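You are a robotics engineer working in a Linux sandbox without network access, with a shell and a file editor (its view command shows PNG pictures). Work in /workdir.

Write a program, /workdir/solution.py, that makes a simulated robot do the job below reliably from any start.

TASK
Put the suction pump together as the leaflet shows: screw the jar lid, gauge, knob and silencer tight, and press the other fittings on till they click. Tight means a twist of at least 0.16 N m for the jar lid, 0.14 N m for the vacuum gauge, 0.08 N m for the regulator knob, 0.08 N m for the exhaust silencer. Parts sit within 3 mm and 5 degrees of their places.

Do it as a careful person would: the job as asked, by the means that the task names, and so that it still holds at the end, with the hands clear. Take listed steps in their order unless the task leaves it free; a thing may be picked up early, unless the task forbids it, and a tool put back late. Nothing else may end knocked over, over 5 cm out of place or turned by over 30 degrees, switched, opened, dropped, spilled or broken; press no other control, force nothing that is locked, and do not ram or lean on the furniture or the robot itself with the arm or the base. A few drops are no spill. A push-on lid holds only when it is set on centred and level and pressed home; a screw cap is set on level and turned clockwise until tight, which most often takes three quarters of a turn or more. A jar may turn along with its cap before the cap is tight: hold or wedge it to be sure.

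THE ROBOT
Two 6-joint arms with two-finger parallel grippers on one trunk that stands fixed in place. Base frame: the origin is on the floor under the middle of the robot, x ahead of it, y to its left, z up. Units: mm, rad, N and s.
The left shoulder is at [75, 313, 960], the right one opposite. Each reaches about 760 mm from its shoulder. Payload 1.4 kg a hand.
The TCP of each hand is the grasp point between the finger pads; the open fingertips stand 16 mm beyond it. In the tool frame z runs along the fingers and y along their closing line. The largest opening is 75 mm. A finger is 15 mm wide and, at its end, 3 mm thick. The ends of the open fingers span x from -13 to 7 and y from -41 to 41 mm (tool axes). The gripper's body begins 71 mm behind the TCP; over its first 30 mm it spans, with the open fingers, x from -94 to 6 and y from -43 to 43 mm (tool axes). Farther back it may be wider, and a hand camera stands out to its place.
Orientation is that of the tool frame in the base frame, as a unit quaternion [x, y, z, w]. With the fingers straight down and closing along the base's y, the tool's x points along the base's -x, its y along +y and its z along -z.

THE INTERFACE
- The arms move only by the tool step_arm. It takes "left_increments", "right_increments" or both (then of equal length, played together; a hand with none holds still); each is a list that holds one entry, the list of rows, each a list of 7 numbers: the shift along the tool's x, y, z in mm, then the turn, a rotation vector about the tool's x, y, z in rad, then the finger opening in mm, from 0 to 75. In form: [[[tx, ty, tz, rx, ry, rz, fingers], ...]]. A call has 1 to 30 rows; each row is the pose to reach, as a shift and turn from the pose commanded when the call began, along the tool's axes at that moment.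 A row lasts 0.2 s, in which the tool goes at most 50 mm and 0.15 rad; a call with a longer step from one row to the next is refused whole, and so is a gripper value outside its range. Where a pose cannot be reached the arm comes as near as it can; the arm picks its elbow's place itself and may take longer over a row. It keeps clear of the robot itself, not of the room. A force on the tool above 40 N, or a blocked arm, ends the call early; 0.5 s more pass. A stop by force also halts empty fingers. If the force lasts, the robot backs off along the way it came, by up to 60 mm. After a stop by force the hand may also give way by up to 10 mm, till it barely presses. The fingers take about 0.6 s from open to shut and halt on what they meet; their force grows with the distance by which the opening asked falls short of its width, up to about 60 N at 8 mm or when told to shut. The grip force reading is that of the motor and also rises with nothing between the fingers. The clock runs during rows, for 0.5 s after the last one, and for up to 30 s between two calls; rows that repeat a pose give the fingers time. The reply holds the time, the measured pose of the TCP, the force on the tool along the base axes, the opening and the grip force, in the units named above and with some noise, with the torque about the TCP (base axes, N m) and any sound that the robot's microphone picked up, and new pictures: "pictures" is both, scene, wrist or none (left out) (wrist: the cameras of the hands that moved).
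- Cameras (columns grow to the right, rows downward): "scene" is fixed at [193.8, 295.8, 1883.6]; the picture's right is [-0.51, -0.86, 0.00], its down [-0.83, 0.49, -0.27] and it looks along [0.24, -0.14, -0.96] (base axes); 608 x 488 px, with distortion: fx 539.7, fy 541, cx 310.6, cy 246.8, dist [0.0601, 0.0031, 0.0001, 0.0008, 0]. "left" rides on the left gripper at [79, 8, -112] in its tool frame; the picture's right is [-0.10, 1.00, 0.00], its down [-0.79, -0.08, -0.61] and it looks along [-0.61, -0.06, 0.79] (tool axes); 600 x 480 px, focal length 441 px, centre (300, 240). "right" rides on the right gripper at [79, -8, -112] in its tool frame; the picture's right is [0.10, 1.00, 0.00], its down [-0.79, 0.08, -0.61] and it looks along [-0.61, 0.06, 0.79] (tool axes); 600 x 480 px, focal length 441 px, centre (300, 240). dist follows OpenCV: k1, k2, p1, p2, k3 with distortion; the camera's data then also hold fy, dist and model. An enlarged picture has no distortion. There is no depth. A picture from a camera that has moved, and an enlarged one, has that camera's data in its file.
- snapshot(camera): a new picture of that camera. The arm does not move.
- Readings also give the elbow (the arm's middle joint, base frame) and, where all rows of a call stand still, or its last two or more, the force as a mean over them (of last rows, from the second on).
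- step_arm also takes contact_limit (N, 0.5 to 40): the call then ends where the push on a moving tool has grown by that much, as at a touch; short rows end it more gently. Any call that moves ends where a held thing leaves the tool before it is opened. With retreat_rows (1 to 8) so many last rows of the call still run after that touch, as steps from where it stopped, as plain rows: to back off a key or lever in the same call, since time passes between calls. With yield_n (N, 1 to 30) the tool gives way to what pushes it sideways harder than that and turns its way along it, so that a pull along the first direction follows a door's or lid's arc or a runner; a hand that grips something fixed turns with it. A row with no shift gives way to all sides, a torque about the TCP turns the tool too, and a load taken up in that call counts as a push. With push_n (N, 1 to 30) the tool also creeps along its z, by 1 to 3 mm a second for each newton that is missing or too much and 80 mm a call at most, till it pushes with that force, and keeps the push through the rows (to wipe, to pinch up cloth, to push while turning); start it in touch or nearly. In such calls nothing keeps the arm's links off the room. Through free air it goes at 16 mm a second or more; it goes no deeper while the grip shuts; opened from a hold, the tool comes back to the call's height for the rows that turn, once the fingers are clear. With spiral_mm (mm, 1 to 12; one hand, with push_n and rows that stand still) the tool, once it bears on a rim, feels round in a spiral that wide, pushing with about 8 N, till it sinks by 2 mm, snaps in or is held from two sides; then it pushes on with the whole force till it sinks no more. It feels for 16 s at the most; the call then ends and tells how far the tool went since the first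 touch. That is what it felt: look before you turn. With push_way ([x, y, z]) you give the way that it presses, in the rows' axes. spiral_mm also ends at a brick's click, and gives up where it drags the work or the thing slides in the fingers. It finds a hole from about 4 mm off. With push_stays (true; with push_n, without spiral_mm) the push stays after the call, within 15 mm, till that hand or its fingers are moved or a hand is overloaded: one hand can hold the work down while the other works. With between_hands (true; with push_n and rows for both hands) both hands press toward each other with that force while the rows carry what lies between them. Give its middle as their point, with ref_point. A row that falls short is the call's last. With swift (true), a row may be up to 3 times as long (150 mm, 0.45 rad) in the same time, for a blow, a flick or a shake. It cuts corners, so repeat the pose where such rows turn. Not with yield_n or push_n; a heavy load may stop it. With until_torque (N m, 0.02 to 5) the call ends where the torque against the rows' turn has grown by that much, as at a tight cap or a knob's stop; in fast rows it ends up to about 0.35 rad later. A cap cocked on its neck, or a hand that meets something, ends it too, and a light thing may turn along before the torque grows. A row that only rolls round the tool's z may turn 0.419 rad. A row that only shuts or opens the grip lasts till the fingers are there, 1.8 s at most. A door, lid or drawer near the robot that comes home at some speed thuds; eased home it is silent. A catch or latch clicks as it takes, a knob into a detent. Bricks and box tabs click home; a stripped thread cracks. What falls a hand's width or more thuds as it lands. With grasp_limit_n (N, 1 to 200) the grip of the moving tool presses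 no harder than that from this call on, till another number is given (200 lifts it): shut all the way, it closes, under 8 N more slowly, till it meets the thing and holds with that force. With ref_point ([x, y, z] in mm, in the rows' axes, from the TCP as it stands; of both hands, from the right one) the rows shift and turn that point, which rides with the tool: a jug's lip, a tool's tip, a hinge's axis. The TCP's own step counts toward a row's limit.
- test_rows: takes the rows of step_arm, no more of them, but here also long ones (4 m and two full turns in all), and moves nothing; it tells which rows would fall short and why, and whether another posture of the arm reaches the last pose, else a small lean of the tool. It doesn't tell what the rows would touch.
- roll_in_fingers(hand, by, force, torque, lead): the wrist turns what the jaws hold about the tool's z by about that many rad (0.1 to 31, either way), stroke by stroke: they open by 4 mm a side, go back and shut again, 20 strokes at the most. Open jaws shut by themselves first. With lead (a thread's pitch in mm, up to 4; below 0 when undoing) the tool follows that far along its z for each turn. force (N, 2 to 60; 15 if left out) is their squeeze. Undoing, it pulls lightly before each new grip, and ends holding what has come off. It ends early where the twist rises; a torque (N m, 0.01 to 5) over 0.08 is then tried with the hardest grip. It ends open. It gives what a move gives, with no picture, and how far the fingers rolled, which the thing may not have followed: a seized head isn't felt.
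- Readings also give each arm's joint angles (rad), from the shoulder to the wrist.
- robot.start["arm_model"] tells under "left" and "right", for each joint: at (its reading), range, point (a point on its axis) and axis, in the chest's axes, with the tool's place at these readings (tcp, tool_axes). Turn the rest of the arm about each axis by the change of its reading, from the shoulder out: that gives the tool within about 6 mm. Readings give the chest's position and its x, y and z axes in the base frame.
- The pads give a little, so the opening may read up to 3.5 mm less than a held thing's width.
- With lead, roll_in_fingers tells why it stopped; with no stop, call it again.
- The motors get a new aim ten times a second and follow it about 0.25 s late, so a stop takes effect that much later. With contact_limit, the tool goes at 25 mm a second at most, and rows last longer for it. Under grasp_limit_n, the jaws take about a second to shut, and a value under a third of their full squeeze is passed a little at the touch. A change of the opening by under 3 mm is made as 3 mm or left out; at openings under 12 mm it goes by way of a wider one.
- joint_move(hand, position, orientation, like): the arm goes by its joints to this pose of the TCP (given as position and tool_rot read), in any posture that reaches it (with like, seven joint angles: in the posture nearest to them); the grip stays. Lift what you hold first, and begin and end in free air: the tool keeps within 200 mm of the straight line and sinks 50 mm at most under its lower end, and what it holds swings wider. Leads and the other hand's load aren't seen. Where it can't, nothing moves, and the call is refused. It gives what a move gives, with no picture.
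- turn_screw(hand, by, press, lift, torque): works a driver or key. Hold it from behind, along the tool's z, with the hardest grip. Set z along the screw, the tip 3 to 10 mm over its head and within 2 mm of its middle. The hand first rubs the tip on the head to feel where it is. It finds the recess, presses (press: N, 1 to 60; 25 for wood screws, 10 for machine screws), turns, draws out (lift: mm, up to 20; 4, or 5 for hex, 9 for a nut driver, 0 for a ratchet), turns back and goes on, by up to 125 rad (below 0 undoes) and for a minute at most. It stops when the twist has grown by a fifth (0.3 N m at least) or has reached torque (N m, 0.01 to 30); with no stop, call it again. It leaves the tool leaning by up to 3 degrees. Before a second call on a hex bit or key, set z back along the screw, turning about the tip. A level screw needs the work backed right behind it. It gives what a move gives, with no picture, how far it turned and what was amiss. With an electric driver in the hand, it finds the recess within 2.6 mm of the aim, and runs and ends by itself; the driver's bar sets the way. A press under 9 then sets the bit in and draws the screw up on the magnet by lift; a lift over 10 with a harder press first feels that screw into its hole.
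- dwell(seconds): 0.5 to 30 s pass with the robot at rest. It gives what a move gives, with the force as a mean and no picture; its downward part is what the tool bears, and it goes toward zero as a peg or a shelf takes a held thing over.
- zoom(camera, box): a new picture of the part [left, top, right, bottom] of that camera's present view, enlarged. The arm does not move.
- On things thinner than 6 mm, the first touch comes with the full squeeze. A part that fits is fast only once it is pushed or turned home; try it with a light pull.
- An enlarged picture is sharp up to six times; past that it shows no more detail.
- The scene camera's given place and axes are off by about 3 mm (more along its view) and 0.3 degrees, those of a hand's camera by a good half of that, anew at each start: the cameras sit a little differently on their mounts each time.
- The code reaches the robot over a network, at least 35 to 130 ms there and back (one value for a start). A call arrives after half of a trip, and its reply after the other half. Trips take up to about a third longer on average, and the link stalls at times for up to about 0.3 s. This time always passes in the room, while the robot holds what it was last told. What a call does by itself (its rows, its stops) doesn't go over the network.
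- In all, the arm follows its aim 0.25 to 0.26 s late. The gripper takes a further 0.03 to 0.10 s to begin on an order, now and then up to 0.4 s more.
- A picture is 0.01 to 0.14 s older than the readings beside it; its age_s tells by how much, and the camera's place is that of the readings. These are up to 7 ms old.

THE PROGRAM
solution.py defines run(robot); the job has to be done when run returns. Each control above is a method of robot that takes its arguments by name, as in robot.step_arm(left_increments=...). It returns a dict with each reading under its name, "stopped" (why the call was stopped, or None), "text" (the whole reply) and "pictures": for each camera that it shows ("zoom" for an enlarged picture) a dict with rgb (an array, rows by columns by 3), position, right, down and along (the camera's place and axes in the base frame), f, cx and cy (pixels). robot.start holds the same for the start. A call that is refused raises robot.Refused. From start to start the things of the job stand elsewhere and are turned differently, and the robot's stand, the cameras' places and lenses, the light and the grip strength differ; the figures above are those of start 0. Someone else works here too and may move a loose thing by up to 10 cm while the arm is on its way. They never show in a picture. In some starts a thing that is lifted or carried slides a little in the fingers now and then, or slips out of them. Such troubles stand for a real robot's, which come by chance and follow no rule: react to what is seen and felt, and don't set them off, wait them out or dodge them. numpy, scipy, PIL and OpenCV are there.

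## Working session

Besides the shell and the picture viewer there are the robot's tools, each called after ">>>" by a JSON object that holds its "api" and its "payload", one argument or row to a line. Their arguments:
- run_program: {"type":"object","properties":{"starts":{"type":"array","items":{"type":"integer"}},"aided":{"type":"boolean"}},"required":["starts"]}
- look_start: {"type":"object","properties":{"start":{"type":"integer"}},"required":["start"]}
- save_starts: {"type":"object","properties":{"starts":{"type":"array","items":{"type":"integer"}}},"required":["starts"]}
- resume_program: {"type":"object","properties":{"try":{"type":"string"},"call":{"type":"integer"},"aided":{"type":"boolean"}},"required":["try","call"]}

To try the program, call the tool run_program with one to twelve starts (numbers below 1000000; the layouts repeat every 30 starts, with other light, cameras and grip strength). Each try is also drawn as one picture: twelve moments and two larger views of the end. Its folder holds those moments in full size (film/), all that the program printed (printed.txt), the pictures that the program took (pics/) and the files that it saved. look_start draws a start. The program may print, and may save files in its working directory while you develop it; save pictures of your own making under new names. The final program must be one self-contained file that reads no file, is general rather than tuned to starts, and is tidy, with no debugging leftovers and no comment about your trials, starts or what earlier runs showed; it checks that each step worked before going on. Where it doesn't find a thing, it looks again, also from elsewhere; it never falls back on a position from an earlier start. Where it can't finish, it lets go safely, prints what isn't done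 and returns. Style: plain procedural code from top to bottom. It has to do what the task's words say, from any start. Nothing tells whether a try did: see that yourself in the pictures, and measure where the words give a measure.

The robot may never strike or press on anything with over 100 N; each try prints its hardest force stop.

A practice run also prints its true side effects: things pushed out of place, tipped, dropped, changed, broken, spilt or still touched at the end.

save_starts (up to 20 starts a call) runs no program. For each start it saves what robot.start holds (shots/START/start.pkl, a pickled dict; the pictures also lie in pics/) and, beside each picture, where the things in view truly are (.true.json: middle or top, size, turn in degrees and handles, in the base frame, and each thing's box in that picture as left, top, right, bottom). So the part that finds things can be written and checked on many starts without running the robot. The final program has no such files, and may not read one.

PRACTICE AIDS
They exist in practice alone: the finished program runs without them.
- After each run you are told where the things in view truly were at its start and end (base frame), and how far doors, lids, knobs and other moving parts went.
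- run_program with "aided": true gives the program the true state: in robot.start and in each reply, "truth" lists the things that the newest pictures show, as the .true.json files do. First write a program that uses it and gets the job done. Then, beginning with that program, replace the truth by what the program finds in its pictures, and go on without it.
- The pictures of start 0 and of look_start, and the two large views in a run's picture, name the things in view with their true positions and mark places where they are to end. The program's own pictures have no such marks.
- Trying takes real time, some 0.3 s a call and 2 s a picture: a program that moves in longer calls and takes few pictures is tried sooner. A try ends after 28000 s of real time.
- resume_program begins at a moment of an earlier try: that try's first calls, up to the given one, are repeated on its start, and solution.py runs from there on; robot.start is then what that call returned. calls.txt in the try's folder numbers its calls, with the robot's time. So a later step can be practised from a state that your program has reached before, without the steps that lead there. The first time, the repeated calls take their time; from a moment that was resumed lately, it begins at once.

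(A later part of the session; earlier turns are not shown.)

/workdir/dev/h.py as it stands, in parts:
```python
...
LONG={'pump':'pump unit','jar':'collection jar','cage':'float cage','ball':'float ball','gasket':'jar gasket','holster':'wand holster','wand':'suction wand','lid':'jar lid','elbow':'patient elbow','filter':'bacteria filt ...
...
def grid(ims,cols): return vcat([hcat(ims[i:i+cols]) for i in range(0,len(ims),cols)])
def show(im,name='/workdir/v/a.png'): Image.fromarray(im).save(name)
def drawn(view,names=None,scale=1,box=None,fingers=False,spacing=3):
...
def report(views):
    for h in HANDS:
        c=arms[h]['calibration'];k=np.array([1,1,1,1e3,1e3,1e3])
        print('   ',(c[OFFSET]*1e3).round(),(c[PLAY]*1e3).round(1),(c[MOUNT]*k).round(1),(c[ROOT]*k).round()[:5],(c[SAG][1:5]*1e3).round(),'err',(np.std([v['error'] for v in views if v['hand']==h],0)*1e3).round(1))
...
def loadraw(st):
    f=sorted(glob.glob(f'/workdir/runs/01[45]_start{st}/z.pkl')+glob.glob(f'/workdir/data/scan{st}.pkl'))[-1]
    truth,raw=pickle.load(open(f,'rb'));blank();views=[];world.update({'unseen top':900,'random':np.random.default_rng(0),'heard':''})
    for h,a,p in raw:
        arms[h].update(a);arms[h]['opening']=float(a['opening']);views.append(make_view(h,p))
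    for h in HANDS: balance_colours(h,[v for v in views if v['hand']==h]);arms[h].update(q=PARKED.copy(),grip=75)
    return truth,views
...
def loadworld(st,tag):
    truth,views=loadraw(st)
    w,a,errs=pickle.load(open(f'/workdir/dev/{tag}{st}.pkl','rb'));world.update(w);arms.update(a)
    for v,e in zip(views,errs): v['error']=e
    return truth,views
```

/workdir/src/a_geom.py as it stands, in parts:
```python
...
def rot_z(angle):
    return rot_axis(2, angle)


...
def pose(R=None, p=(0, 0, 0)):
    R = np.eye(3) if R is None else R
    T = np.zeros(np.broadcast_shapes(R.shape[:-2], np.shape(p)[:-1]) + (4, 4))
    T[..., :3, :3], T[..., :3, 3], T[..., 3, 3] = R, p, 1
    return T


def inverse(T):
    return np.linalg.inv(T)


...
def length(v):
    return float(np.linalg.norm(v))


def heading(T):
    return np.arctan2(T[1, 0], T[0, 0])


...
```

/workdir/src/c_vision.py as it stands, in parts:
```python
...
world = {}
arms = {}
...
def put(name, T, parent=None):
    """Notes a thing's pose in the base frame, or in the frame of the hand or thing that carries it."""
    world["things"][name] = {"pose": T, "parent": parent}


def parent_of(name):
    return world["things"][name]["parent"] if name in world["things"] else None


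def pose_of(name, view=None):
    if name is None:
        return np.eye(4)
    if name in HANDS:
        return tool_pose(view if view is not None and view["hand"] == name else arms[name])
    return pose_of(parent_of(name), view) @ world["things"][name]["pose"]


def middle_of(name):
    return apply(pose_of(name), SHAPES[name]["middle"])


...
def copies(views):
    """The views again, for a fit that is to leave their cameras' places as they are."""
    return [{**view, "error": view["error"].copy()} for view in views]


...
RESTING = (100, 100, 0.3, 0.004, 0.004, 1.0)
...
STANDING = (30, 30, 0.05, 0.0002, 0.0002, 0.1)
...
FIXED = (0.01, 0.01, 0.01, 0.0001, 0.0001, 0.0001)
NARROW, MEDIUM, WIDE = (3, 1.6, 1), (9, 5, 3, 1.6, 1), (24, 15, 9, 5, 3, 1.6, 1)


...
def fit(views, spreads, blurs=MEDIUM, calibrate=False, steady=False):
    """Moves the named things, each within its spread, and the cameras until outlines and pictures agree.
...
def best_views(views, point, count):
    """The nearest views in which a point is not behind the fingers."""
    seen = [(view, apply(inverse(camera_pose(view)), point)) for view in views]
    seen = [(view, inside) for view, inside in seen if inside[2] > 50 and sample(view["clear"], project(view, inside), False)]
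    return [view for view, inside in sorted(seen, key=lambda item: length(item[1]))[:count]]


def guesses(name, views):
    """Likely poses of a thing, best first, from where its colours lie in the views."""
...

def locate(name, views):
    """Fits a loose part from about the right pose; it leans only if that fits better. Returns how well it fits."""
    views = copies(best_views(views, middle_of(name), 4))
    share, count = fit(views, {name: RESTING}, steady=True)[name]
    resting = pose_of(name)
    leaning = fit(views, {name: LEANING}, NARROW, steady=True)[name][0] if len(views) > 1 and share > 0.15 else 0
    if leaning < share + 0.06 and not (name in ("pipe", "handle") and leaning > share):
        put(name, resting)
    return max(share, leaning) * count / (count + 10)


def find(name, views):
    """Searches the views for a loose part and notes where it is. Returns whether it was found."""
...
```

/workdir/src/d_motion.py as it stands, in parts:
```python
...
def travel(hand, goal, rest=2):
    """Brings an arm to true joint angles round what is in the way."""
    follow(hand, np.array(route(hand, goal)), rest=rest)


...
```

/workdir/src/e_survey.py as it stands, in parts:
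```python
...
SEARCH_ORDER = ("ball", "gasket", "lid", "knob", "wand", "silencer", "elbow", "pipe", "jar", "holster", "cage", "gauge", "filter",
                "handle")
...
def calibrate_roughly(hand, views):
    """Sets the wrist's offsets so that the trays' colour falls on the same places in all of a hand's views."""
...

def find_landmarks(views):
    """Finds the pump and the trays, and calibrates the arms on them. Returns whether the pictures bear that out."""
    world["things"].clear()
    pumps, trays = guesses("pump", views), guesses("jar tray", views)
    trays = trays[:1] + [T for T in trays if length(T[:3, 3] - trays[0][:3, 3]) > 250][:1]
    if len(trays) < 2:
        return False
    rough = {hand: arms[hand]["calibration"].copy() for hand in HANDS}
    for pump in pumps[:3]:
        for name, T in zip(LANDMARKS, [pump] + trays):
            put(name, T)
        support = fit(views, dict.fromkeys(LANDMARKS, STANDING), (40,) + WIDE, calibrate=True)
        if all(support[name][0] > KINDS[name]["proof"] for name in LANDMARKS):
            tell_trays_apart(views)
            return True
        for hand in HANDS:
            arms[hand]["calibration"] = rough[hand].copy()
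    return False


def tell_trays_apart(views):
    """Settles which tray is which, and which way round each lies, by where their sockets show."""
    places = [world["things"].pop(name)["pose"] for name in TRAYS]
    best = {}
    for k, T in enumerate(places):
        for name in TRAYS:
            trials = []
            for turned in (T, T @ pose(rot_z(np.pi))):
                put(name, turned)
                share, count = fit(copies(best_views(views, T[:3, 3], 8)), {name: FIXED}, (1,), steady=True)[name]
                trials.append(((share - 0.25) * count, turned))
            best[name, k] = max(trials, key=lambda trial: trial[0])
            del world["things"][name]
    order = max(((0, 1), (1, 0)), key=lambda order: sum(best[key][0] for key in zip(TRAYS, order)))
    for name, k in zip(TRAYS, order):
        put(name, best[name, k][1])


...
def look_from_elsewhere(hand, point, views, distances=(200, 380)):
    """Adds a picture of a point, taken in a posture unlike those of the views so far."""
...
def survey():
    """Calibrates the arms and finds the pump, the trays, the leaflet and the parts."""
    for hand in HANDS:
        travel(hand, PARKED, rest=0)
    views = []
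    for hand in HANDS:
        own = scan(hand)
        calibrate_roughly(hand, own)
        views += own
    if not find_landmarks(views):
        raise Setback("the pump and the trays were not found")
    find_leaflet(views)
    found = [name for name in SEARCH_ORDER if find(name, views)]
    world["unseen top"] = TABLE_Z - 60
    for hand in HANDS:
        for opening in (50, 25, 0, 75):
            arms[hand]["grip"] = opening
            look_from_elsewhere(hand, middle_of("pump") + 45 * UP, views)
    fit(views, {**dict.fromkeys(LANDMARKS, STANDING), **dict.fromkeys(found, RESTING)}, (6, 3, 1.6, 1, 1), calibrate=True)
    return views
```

```bash
cd /workdir && cat dev/h.py dev/wrap.py dev/sv.py dev/pl.py solution.py; ls runs | tail -30
```

```text
"""dev harness: exec all src files into the caller's namespace"""
import glob,pickle,sys,time,os
for _f in sorted(glob.glob('/workdir/src/*.py')): exec(compile(open(_f).read(),_f,'exec'))
np.set_printoptions(precision=2,suppress=True,linewidth=200)
from PIL import Image
LONG={'pump':'pump unit','jar':'collection jar','cage':'float cage','ball':'float ball','gasket':'jar gasket','holster':'wand holster','wand':'suction wand','lid':'jar lid','elbow':'patient elbow','filter':'bacteria filter','pipe':'link pipe','gauge':'vacuum gauge','knob':'regulator knob','silencer':'exhaust silencer','handle':'carrying handle','jar tray':'jar tray','fittings tray':'fittings tray','leaflet':'suction pump leaflet'}
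CN='BARE TEAL CREAM DARK BLUE BRASS WHITE GREY GLASS RED ORANGE YELLOW GREEN PURPLE SKY BRONZE STEEL BLACK PAPER'.split()
def hcat(ims):
    h=max(i.shape[0] for i in ims)
    return np.hstack([np.pad(i,((0,h-i.shape[0]),(0,3),(0,0))) for i in ims])
def vcat(ims):
    h=max(i.shape[1] for i in ims)
    return np.vstack([np.pad(i,((0,3),(0,h-i.shape[1]),(0,0))) for i in ims])
def grid(ims,cols): return vcat([hcat(ims[i:i+cols]) for i in range(0,len(ims),cols)])
def show(im,name='/workdir/v/a.png'): Image.fromarray(im).save(name)
def drawn(view,names=None,scale=1,box=None,fingers=False,spacing=3):
    im=np.clip(255*(np.maximum(view['image'],0)/170)**0.75,0,255).astype(np.uint8)
    o=np.zeros(2)
    if box is not None:
        cx,cy,r=box;o=np.rint([cx-r,cy-r]);r=int(r)
        im=cv2.warpAffine(im,np.array([[1,0,-o[0]],[0,1,-o[1]]],float),(2*r,2*r))
    im=cv2.resize(im,None,fx=scale,fy=scale,interpolation=cv2.INTER_CUBIC)
    C=inverse(camera_pose(view))
    ls=[outline(view,SHAPES[n],C@pose_of(n,view),solids_in(view,[n]),spacing) for n in (world['things'] if names is None else names) if n in world['things']]
    if fingers: ls.append(outline(view,view['fingers'],inverse(mount(view['hand'])),[],4,False))
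    for l in ls:
        for u in ((l['uv']-o+0.5)*scale).astype(int):
            if 0<=u[0]<im.shape[1]-1 and 0<=u[1]<im.shape[0]-1:
                im[u[1],u[0]]=(255,0,255)
                if scale>1.9: im[u[1]:u[1]+2,u[0]:u[0]+2]=(255,0,255)
    return im
def crop(view,name,size=300,names=None,pad=1.15):
    P=apply(inverse(camera_pose(view))@pose_of(name,view),SHAPES[name]['middle']);u=project(view,P);r=int(np.clip(pad*SHAPES[name]['radius']*view['f']/max(P[2],30),25,300))
    return drawn(view,[name] if names is None else names,size/2/r,(u[0],u[1],r))
def truth_pose(t,name):
    R=rot_z(np.radians(t['yaw']));p=np.array(t['centre'])-R@SHAPES[name]['middle'];p[2]=t['foot_top_z'][0]
    return pose(R,p)
def blank():
    world.clear();world['things']={}
    for h in HANDS: arms[h]=dict(hand=h,calibration=np.zeros(len(CALIBRATION_SPREAD)),gain=np.ones(3,np.float32),error=np.zeros(6),lag=np.zeros(6),levers=np.zeros(6),q=np.array([-.7,-.15,1.9,1.4,1.57,0]),opening=75)
def load009(st):
    truth,out=pickle.load(open(f'/workdir/runs/009_start{st}/z.pkl','rb'))
    blank();views=[]
    for h,T,r in out:
        q=np.delete(r[h+'_joint angles'],2);a=arms[h]
        a['lag']=np.clip(a['lag']+(q-a['q'])/.003,-1,1);a['q']=q;a['levers']=weight_levers(h,q);a['opening']=r[h+'_opening']
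        views.append(make_view(h,r['pictures'][h]))
    for h in HANDS: balance_colours(h,[v for v in views if v['hand']==h])
    return truth,views
def load011(st):
    truth,out=pickle.load(open(f'/workdir/runs/011_start{st}/z.pkl','rb'))
    blank();views=[]
    for h,T,r,n,z in out:
        q=np.delete(r[h+'_joint angles'],2);a=arms[h]
        a['lag']=np.clip(a['lag']+(q-a['q'])/.003,-1,1);a['q']=q;a['levers']=weight_levers(h,q);a['opening']=r[h+'_opening']
        views.append(make_view(h,r['pictures'][h]));views[-1].update(target=n,zoom=z,opening=a['opening'],cam={k:v for k,v in r['pictures'][h].items() if k!='rgb'})
    for h in HANDS: balance_colours(h,[v for v in views if v['hand']==h])
    return truth,views
def report(views):
    for h in HANDS:
        c=arms[h]['calibration'];k=np.array([1,1,1,1e3,1e3,1e3])
        print('   ',(c[OFFSET]*1e3).round(),(c[PLAY]*1e3).round(1),(c[MOUNT]*k).round(1),(c[ROOT]*k).round()[:5],(c[SAG][1:5]*1e3).round(),'err',(np.std([v['error'] for v in views if v['hand']==h],0)*1e3).round(1))
def zoomed(v):
    z=v['zoom'];s=z['f']/v['f'];c=np.array([z['cx'],z['cy']])-.5;h,w=z['rgb'].shape[:2]
    M=np.array([[s,0,c[0]-s*v['c'][0]],[0,s,c[1]-s*v['c'][1]]])
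    return {**v,'f':z['f'],'c':c,'error':v['error'].copy(),'image':cv2.GaussianBlur(z['rgb'].astype(np.float32),(0,0),0.7)*arms[v['hand']]['gain'],'clear':cv2.warpAffine(v['clear'].astype(np.uint8),M,(w,h))>0}

def loadcal(st,tag='cal'):
    truth,views=load011(st) if st in (0,2,6,10) else load009(st)
    w,a,errs=pickle.load(open(f'/workdir/dev/{tag}{st}.pkl','rb'));world.update(w);arms.update(a)
    for v,e in zip(views,errs): v['error']=e
    return truth,views
def savecal(st,views,tag='cal'): pickle.dump((world,arms,[v['error'] for v in views]),open(f'/workdir/dev/{tag}{st}.pkl','wb'))
STARTS=(0,2,6,10,1,3,4,5,7,8,9,11,13,15,18)
ORDER=('ball','gasket','lid','knob','wand','silencer','elbow','pipe','jar','holster','cage','filter','gauge','handle')
def versus(truth,n):
    t=truth[LONG[n]];tray='jar tray' if t['centre'][1]>100 else 'fittings tray';G=truth_pose(truth[tray],tray)@inverse(pose_of(tray))
    T=G@pose_of(n);d=apply(T,SHAPES[n]['middle'])-t['centre']
    return d,np.degrees(tilt(T))-t.get('tilt',0),np.degrees(wrapped(heading(T)-np.radians(t['yaw']),KINDS[n]['period'])) if KINDS[n]['period'] else 0
def loadraw(st):
    f=sorted(glob.glob(f'/workdir/runs/01[45]_start{st}/z.pkl')+glob.glob(f'/workdir/data/scan{st}.pkl'))[-1]
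    truth,raw=pickle.load(open(f,'rb'));blank();views=[];world.update({'unseen top':900,'random':np.random.default_rng(0),'heard':''})
    for h,a,p in raw:
        arms[h].update(a);arms[h]['opening']=float(a['opening']);views.append(make_view(h,p))
    for h in HANDS: balance_colours(h,[v for v in views if v['hand']==h]);arms[h].update(q=PARKED.copy(),grip=75)
    return truth,views
RAWS=(0,1,2,3,4,7,8,9,11,13)
def loadworld(st,tag):
    truth,views=loadraw(st)
    w,a,errs=pickle.load(open(f'/workdir/dev/{tag}{st}.pkl','rb'));world.update(w);arms.update(a)
    for v,e in zip(views,errs): v['error']=e
    return truth,views
"""dev wrapper: exec after h.py. Proxy logs all calls."""
class Proxy:
    def __init__(s,robot): s.r=robot;s.start=robot.start;s.Refused=robot.Refused;s.n=0;s.log=[];s.t=robot.start['t'];s.real=0;s.truth={t['name']:t for t in robot.start.get('truth',[])}
    def __getattr__(s,name):
        def call(**kw):
            t0=time.time();s.n+=1
            r=getattr(s.r,name)(**kw);s.real+=time.time()-t0;s.t=r.get('t',s.t)
            for t in r.get('truth',[]): s.truth[t['name']]=t
            s.log.append((name,kw,{k:v for k,v in r.items() if k!='pictures'}))
            s.last=r
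            return r
        return call
exec(open('/workdir/dev/h.py').read())
for st in map(int,sys.argv[1:]):
    truth,views=loadraw(st);t0=time.time()
    for h in HANDS: calibrate_roughly(h,[v for v in views if v['hand']==h])
    assert find_landmarks(views);find_leaflet(views)
    found=[n for n in SEARCH_ORDER if find(n,views)]
    fit(views,{**dict.fromkeys(LANDMARKS,STANDING),**dict.fromkeys(found,RESTING)},(3,1.6,1,1),True)
    E=np.array([np.r_[versus(truth,n)] for n in found])
    print(st,round(time.time()-t0),len(found),[round(np.degrees(heading(pose_of(n)))) for n in TRAYS],pose_of(TRAYS[0])[1,3].round(),E.mean(0)[:3].round(1),E.std(0)[:3].round(1),[(n,e.round().tolist()) for n,e in zip(found,E) if length(e[:3])>3 or abs(e[3])>2.5 or abs(e[4])>5])
    savecal(st,views,'sv')
exec(open('/workdir/dev/h.py').read())
for st in map(int,sys.argv[1:]):
    blank();w,a,_=pickle.load(open(f'dev/sv{st}.pkl','rb'));world.update(w);arms.update(a);t0=time.time();o=[]
    for n in PARTS:
        P={h:pick_costs(h,n,pose_of(n)) for h in HANDS};S={h:seat_costs(h,n)+grasp_costs(n)*0 for h in HANDS}
        S={h:np.nan_to_num(S[h],nan=np.inf,posinf=np.inf) for h in HANDS}
        h=min(HANDS,key=lambda h:(P[h]+S[h]).min());D=P[h]+S[h];k=np.unravel_index(D.argmin(),D.shape)
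        if D.min()<np.inf: o.append('%s:%s%d/%.0f'%(n[:4],h[0].upper(),round(np.degrees(LEANS[k[1]])),D.min()))
        else: o.append('%s:[p%s s%s]'%(n[:4],''.join(h[0].upper() for h in HANDS if P[h].min()<np.inf),''.join(h[0].upper() for h in HANDS if S[h].min()<np.inf)))
        put(n,pose(None,JOBS[n]['at'] if n!='ball' else (0,0,3)),JOBS[n]['on'])
    print(st,round(time.time()-t0),*o)
exec(open('/workdir/dev/h.py').read());exec(open('/workdir/dev/wrap.py').read())
RAW=[]
_mv=make_view
def make_view(hand,picture):
    RAW.append((hand,{k:np.copy(arms[hand][k]) for k in ('q','lag','levers','opening')},picture));return _mv(hand,picture)
def run(robot):
    robot=Proxy(robot);begin(robot)
    for h in HANDS: travel(h,PARKED,rest=0)
    robot.snapshot(camera='scene')
    for h in HANDS: scan(h)
    pickle.dump((robot.truth,RAW),open('z.pkl','wb'));print(robot.t,robot.real)
009_start1
009_start11
009_start13
009_start15
009_start18
009_start2
009_start3
009_start4
009_start5
009_start7
009_start8
009_start9
010_start0
010_start2
011_start0
011_start10
011_start2
011_start6
012_start0
012_start2
014_start0
014_start9
015_start1
015_start11
015_start13
015_start2
015_start3
015_start4
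015_start7
015_start8
```

View /workdir/start0/pics/000_scene.png

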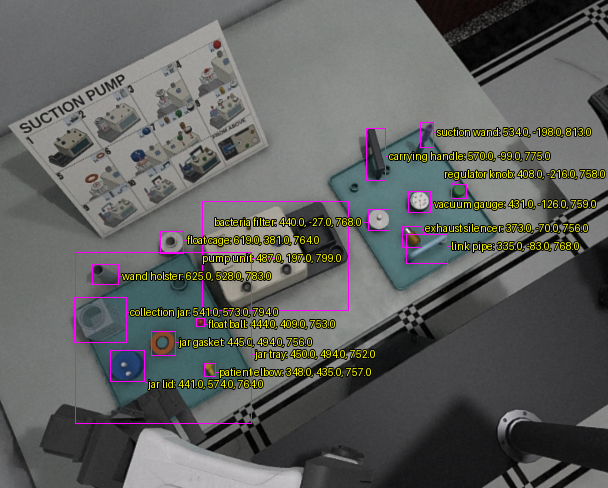

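```bash
cd /workdir && cat > dev/t1.py <<'EOF'
exec(open('/workdir/dev/h.py').read())
st=int(sys.argv[1])
truth,views=loadworld(st,'sv')
for n in PARTS:
    if n not in world['things']:
        print(n,truth[LONG[n]]['centre'],truth[LONG[n]].get('tilt'),find(n,views),world['debug'])
EOF
python dev/t1.py 0 & python dev/t1.py 4; wait
cat > dev/t2.py <<'EOF'
exec(open('/workdir/dev/h.py').read())
for st in map(int,sys.argv[1:]):
    truth,views=loadraw(st);t0=time.time()
    for h in HANDS: calibrate_roughly(h,[v for v in views if v['hand']==h])
    print([(truth[n]['centre'],truth[n]['yaw']) for n in TRAYS])
    for T in guesses('jar tray',views): print(T[:2,3].round(),round(np.degrees(heading(T))))
EOF
python dev/t2.py 7
```

```text
cage [621.0, 162.0, 764.0] 0 True [(0.67, 0, [608.0, 162.0]), (0.31, 135, [614.0, 179.0]), (0.34, 132, [599.0, 149.0])]
cage [619.0, 381.0, 764.0] 0 True [(0.62, 0, [632.0, 373.0]), (0.31, 132, [625.0, 388.0]), (0.29, 71, [668.0, 373.0])]
[([408.0, 339.0, 752.0], -88.0), ([412.0, -254.0, 762.0], -92.0)]
[381. 346.] 171
[ 435. -250.] 85
[ 452. -234.] 0
[403. 346.] 95
[366. 340.] 95
[404. 340.] 9
```

```bash
cd /workdir && python - <<'EOF'
import re
s=open('src/e_survey.py').read()
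s=s.replace('''        support = fit(views, dict.fromkeys(LANDMARKS, STANDING), (40,) + WIDE, calibrate=True)
        if all(''','''        fit(views, dict.fromkeys(LANDMARKS, STANDING), WIDEST[:-2], calibrate=True)
        for name in TRAYS:
            best_of(name, [pose_of(name) @ pose(rot_z(yaw)) for yaw in (0, np.pi / 2)], views, STANDING, WIDEST)
        support = fit(views, dict.fromkeys(LANDMARKS, STANDING), MEDIUM[1:], calibrate=True)
        if all(''')
s=s.replace('''    fit(views, {**dict.fromkeys(LANDMARKS, STANDING), **dict.fromkeys(found, RESTING)}, (6, 3, 1.6, 1, 1), calibrate=True)
    return views
''','''    fit(views, {**dict.fromkeys(LANDMARKS, STANDING), **dict.fromkeys(found, RESTING)}, (6, 3, 1.6, 1, 1), calibrate=True)
    for name in SEARCH_ORDER:
        if name not in found:
            find(name, views)
    return views
''')
s=s.replace('''            look_from_elsewhere(hand, middle_of("pump") + 45 * UP, views)
''','''            look_from_elsewhere(hand, middle_of("pump") + 45 * UP, views)
        travel(hand, PARKED, rest=0)
''')
open('src/e_survey.py','w').write(s)
s=open('src/c_vision.py').read()
s=s.replace('''NARROW, MEDIUM, WIDE = (3, 1.6, 1), (9, 5, 3, 1.6, 1), (24, 15, 9, 5, 3, 1.6, 1)
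''','''WIDEST = (40, 24, 15, 9, 5, 3, 1.6, 1)
WIDE, MEDIUM, NARROW = WIDEST[1:], WIDEST[3:], WIDEST[5:]
''')
s=s.replace('''def locate(name, views):''','''def best_of(name, poses, views, spread, blurs):
    """Fits a thing from each of several poses and keeps the best result. Returns how well that fits."""
    parent, results = parent_of(name), []
    for T in poses:
        put(name, inverse(pose_of(parent)) @ T, parent)
        share = fit(copies(best_views(views, middle_of(name), 8)), {name: spread}, blurs, steady=True)[name][0]
        results.append((share, world["things"][name]["pose"]))
    share, T = max(results, key=lambda result: result[0])
    put(name, T, parent)
    return share


def locate(name, views):''')
s=s.replace('''    if leaning < share + 0.06 and not (name in ("pipe", "handle") and leaning > share):''','''    if leaning < share + (0 if name in ("pipe", "handle") else 0.12):''')
open('src/c_vision.py','w').write(s)
s=open('dev/sv.py').read()
s=s.replace("    E=np.array","    found+=[n for n in SEARCH_ORDER if n not in found and find(n,views)]\n    E=np.array")
open('dev/sv.py','w').write(s)
EOF
(python dev/sv.py 7 0 1 2 3 > /tmp/a.txt 2>&1 &  python dev/sv.py 4 8 9 11 13 > /tmp/b.txt 2>&1; wait); cat /tmp/a.txt /tmp/b.txt; python dev/pl.py 0 1 2 3 4 7 8 9 11 13
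```

```text
7 68 11 [3, -92] 355.0 [ 0.6 10.2 -1.6] [46.6 54.2  2.2] [('ball', [-105.0, 70.0, -1.0, 0.0, 0.0]), ('gasket', [-14.0, -15.0, -8.0, 0.0, 0.0]), ('elbow', [14.0, 145.0, -1.0, 0.0, -93.0]), ('lid', [111.0, -86.0, -0.0, 0.0, -88.0])]
0 61 14 [-91, -91] 488.0 [ 0.5 -0.  -0.5] [1.1 0.6 1.1] [('ball', [2.0, -0.0, -4.0, 0.0, 0.0])]
1 54 14 [-90, -83] 352.0 [-0.2 -1.  -0.6] [0.6 0.4 0.6] []
2 54 14 [-88, -92] 296.0 [ 0.7 -0.3 -0.9] [0.6 0.9 0.8] []
3 55 14 [-86, -87] 444.0 [ 0.6 -0.1 -0.4] [0.8 0.8 0.6] []
4 64 14 [-99, -90] 340.0 [ 1.7 -1.1 -0.7] [0.8 1.  1. ] [('elbow', [1.0, -3.0, -0.0, 0.0, -1.0]), ('pipe', [2.0, 1.0, -3.0, 2.0, 0.0]), ('holster', [3.0, -1.0, -1.0, 0.0, 0.0]), ('handle', [3.0, 0.0, -2.0, -3.0, -0.0])]
8 51 14 [-93, -90] 479.0 [ 0.1 -0.2  0.2] [0.8 1.  1. ] []
9 55 14 [-86, -90] 362.0 [ 0.8 -1.  -0.4] [1.  0.8 0.6] [('ball', [2.0, -3.0, -2.0, 0.0, 0.0]), ('cage', [2.0, -2.0, -1.0, 0.0, 0.0])]
11 54 14 [-90, -89] 458.0 [ 0.5 -0.6 -0. ] [1.2 1.  0.9] [('holster', [4.0, -1.0, 0.0, 0.0, 0.0]), ('cage', [1.0, -3.0, 0.0, 1.0, 0.0])]
13 53 14 [-93, -87] 342.0 [ 0.2 -0.5 -1. ] [0.5 0.8 1. ] [('elbow', [-0.0, -0.0, -4.0, 1.0, 3.0])]
0 3 jar:L30/2 cage:L30/2 ball:L0/2 gask:L10/2 lid:L20/2 sile:[pLR sL] knob:L40/2 gaug:L30/2 elbo:[pL sLR] filt:L20/1 hols:L40/2 pipe:[pLR sLR] wand:R30/2 hand:[pLR sL]
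1 2 jar:L30/2 cage:L40/2 ball:L10/2 gask:L40/2 lid:L40/3 sile:[pR sLR] knob:R40/3 gaug:R40/3 elbo:[pL sR] filt:R30/2 hols:L40/3 pipe:[pLR sL] wand:R30/2 hand:R40/3
2 3 jar:L10/1 cage:L20/1 ball:L0/1 gask:L10/1 lid:L10/2 sile:[pR sLR] knob:R30/2 gaug:R10/1 elbo:L10/1 filt:R-33/2 hols:L10/1 pipe:[pLR sLR] wand:[pR sL] hand:[p sR]
3 2 jar:L30/2 cage:L30/2 ball:L0/2 gask:L30/2 lid:L30/2 sile:[pLR sLR] knob:L30/2 gaug:L40/2 elbo:L30/2 filt:R48/2 hols:[pL s] pipe:[pR sL] wand:R90/8 hand:[pR sLR]
4 3 jar:L20/1 cage:L40/2 ball:L0/2 gask:L10/1 lid:L10/1 sile:R90/6 knob:R30/2 gaug:R40/3 elbo:L-11/2 filt:R30/2 hols:L-11/2 pipe:[pR sLR] wand:R30/2 hand:[pR sL]/workdir/dev/pl.py:5: RuntimeWarning: invalid value encountered in multiply
  P={h:pick_costs(h,n,pose_of(n)) for h in HANDS};S={h:seat_costs(h,n)+grasp_costs(n)*0 for h in HANDS}
Traceback (most recent call last):
  File "/workdir/dev/pl.py", line 5, in <module>
    P={h:pick_costs(h,n,pose_of(n)) for h in HANDS};S={h:seat_costs(h,n)+grasp_costs(n)*0 for h in HANDS}
                        ~~~~~~~^^^
  File "/workdir/src/c_vision.py", line 57, in pose_of
    return pose_of(parent_of(name), view) @ world["things"][name]["pose"]
                                            ~~~~~~~~~~~~~~~^^^^^^
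KeyError: 'jar'
```

```bash
cd /workdir && cat > dev/t2.py <<'EOF'
exec(open('/workdir/dev/h.py').read())
for st in map(int,sys.argv[1:]):
    truth,views=loadraw(st);t0=time.time()
    for h in HANDS: calibrate_roughly(h,[v for v in views if v['hand']==h])
    report(views)
    print([(truth[n]['centre'],truth[n]['yaw']) for n in TRAYS])
    _fit=fit
    def fit(v,s,b=MEDIUM,**k):
        r=_fit(v,s,b,**k);print({n:(round(x[0],2),x[1],pose_of(n)[:2,3].round().tolist(),round(np.degrees(heading(pose_of(n))))) for n,x in r.items()});return r
    find_landmarks(views);report(views)
    show(grid([drawn(v,scale=0.7) for v in views[:14:2]+views[13:14]],3))
EOF
rm -f v/a.png; python dev/t2.py 7 | sed 's/np.float64//g'
```

```text
    [  0.   0.   0.  19.  22. -42.] [0. 0. 0. 0. 0. 0.] [0. 0. 0. 0. 0. 0.] [0. 0. 0. 0. 0.] [0. 0. 0. 0.] err [0. 0. 0. 0. 0. 0.]
    [  0.   0.   0. -56.  11.  88.] [0. 0. 0. 0. 0. 0.] [0. 0. 0. 0. 0. 0.] [0. 0. 0. 0. 0.] [0. 0. 0. 0.] err [0. 0. 0. 0. 0. 0.]
[([408.0, 339.0, 752.0], -88.0), ([412.0, -254.0, 762.0], -92.0)]
{'pump': ((0.74), 3753, [401.0, 12.0], 172), 'jar tray': ((0.48), 2555, [411.0, 354.0], -177), 'fittings tray': ((0.6), 2580, [432.0, -258.0], 88)}
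{'jar tray': ((0.31), 912, [410.0, 354.0], -178)}
{'jar tray': ((0.1), 836, [411.0, 350.0], -76)}
{'fittings tray': ((0.39), 1260, [431.0, -258.0], 88)}
{'fittings tray': ((0.28), 1054, [411.0, -278.0], 179)}
{'pump': ((0.61), 4504, [403.0, 11.0], 172), 'jar tray': ((0.34), 2941, [412.0, 354.0], -178), 'fittings tray': ((0.42), 3047, [432.0, -258.0], 88)}
{'jar tray': ((0.32), 1081, [412.0, 354.0], -178)}
{'jar tray': ((0.36), 988, [412.0, 354.0], 2)}
{'fittings tray': ((0.34), 1022, [412.0, 354.0], -178)}
{'fittings tray': ((0.38), 903, [412.0, 354.0], 2)}
{'jar tray': ((0.38), 1267, [432.0, -258.0], 88)}
{'jar tray': ((0.38), 1204, [432.0, -258.0], -92)}
{'fittings tray': ((0.38), 1263, [432.0, -258.0], 88)}
{'fittings tray': ((0.45), 1257, [432.0, -258.0], -92)}
    [   1.   67. -124.   31.   45.  -44.] [  1.   -2.4  -6.1   8.6  -2.6 -10.9] [-1.7  0.3  1.2 -1.9  5.3  0. ] [-5.  4. -7. -9. 47.] [ 1. -1. 13. -4.] err [13.7  3.1  4.1 10.5 15.4 10.2]
    [ -0. -14.   3. -59.  10.  97.] [-1.8 -0.7  0.6 -1.5 -2.  -0.8] [-0.4 -1.4  0.1  2.5  3.3 -3.2] [  4.  -4.  -4. -10.  -9.] [ 1. -0.  2.  2.] err [1.7 1.4 0.9 1.3 1.8 3.1]
```

View /workdir/v/a.png

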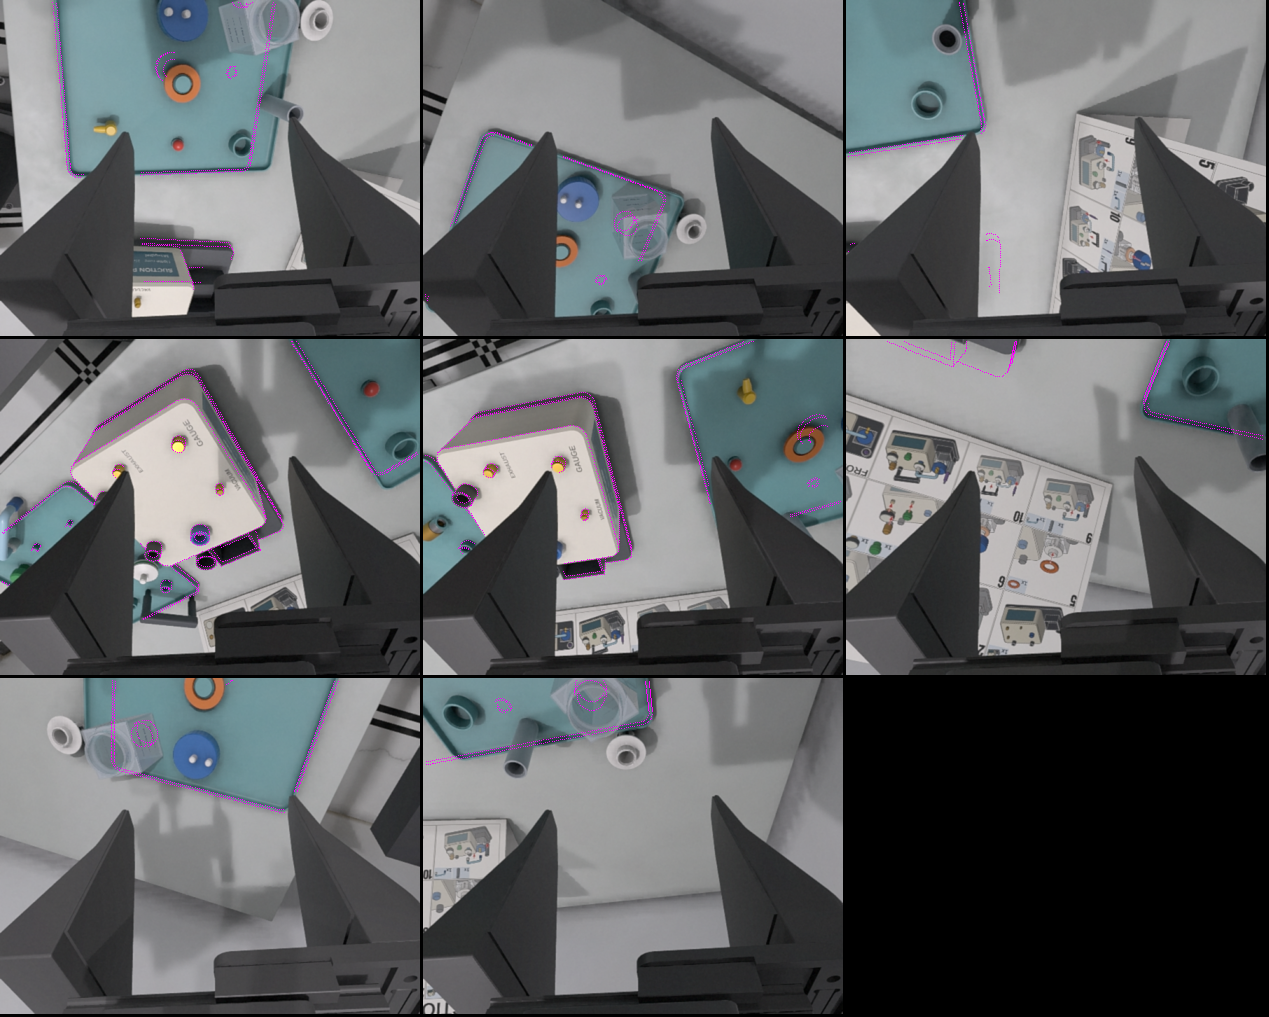

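```bash
cd /workdir && python - <<'EOF'
s=open('src/e_survey.py').read()
a=s.index('def find_landmarks');b=s.index('def tell_trays_apart')
s=s[:a]+'''def find_pump(views):
    """Finds the pump and calibrates the arms on it. Returns whether the pictures bear that out."""
    rough = {hand: arms[hand]["calibration"].copy() for hand in HANDS}
    for T in guesses("pump", views)[:3]:
        put("pump", T)
        if fit(copies(views), {"pump": STANDING}, WIDEST, calibrate=True)["pump"][0] > KINDS["pump"]["proof"]:
            return True
        for hand in HANDS:
            arms[hand]["calibration"] = rough[hand].copy()
    return False


def find_landmarks(views):
    """Finds the pump and the trays, and calibrates the arms on them. Returns whether the pictures bear that out."""
    world["things"].clear()
    trays = guesses("jar tray", views) if find_pump(views) else []
    trays = trays[:1] + [T for T in trays if length(T[:3, 3] - trays[0][:3, 3]) > 250][:1]
    if len(trays) < 2:
        return False
    for name, T in zip(TRAYS, trays):
        best_of(name, [T], views, STANDING, WIDEST[:5])
        best_of(name, [pose_of(name) @ pose(rot_z(yaw)) for yaw in (0, np.pi / 2)], views, STANDING, WIDEST[:5])
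    support = fit(views, dict.fromkeys(LANDMARKS, STANDING), WIDE[1:], calibrate=True)
    tell_trays_apart(views)
    return all(support[name][0] > KINDS[name]["proof"] for name in LANDMARKS)


'''+s[b:]
open('src/e_survey.py','w').write(s)
s=open('src/c_vision.py').read()
s=s.replace("fit(copies(best_views(views, middle_of(name), 8)), {name: spread}, blurs, steady=True)","fit(copies(views), {name: spread}, blurs, steady=True)")
open('src/c_vision.py','w').write(s)
s=open('dev/t2.py').read()
s=s.replace("r=_fit(v,s,b,**k);print(","r=_fit(v,s,b,**k)\n        if len(b)==1: return r\n        print(").replace("n:(round(x[0],2),x[1],pose_of(n)[:2,3].round().tolist(),round(np.degrees(heading(pose_of(n))))) for n,x in r.items()})","n[0]:(round(float(x[0]),2),round(np.degrees(heading(pose_of(n))))) for n,x in r.items()},end=' ')").replace("    report(views)\n    print([(truth[n]['centre'],truth[n]['yaw']) for n in TRAYS])\n","").replace("    _fit=fit\n","").replace("for st in","_fit=fit\nfor st in").replace(";report(views)\n    show",";print(st,round(time.time()-t0))\n    #show")
open('dev/t2.py','w').write(s)
EOF
(python dev/t2.py 7 0 1 2 3 > /tmp/a.txt 2>&1 &  python dev/t2.py 4 8 9 11 13 > /tmp/b.txt 2>&1; wait); cat /tmp/a.txt /tmp/b.txt | tr -d "'{}:(),"
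```

```text
p 0.7 172 j 0.58 93 j 0.58 93 j 0.35 -177 f 0.59 88 f 0.6 88 f 0.19 -174 p 0.67 172 j 0.41 92 f 0.41 88 7 14
p 0.68 83 j 0.51 89 j 0.51 89 j 0.32 178 f 0.58 89 f 0.58 89 f 0.3 179 p 0.64 84 j 0.33 89 f 0.4 89 0 14
p 0.67 144 j 0.57 96 j 0.58 96 j 0.34 -173 f 0.52 91 f 0.52 91 f 0.26 -178 p 0.65 144 j 0.4 97 f 0.33 91 1 15
p 0.69 -87 j 0.63 88 j 0.63 88 j 0.34 178 f 0.57 91 f 0.57 91 f 0.35 -178 p 0.66 -87 j 0.42 88 f 0.41 92 2 14
p 0.67 -150 j 0.55 94 j 0.56 94 j 0.32 -176 f 0.59 93 f 0.6 93 f 0.29 -176 p 0.64 -150 j 0.39 93 f 0.44 93 3 18
p 0.66 -12 j 0.57 90 j 0.57 90 j 0.35 180 f 0.5 81 f 0.5 81 f 0.34 171 p 0.63 -12 j 0.4 90 f 0.38 81 4 15
p 0.63 37 j 0.54 90 j 0.54 90 j 0.23 -177 f 0.46 87 f 0.45 87 f 0.34 176 p 0.57 37 j 0.38 91 f 0.35 87 8 13
p 0.65 162 j 0.53 90 j 0.53 90 j 0.34 -179 f 0.51 94 f 0.51 94 f 0.3 -176 p 0.62 161 j 0.37 90 f 0.35 94 9 15
p 0.66 -90 j 0.57 90 j 0.57 90 j 0.34 180 f 0.6 91 f 0.61 91 f 0.32 -179 p 0.63 -90 j 0.42 90 f 0.44 91 11 13
p 0.7 153 j 0.6 93 j 0.61 93 j 0.36 -177 f 0.58 87 f 0.58 87 f 0.34 178 p 0.68 152 j 0.42 93 f 0.42 87 13 15
```

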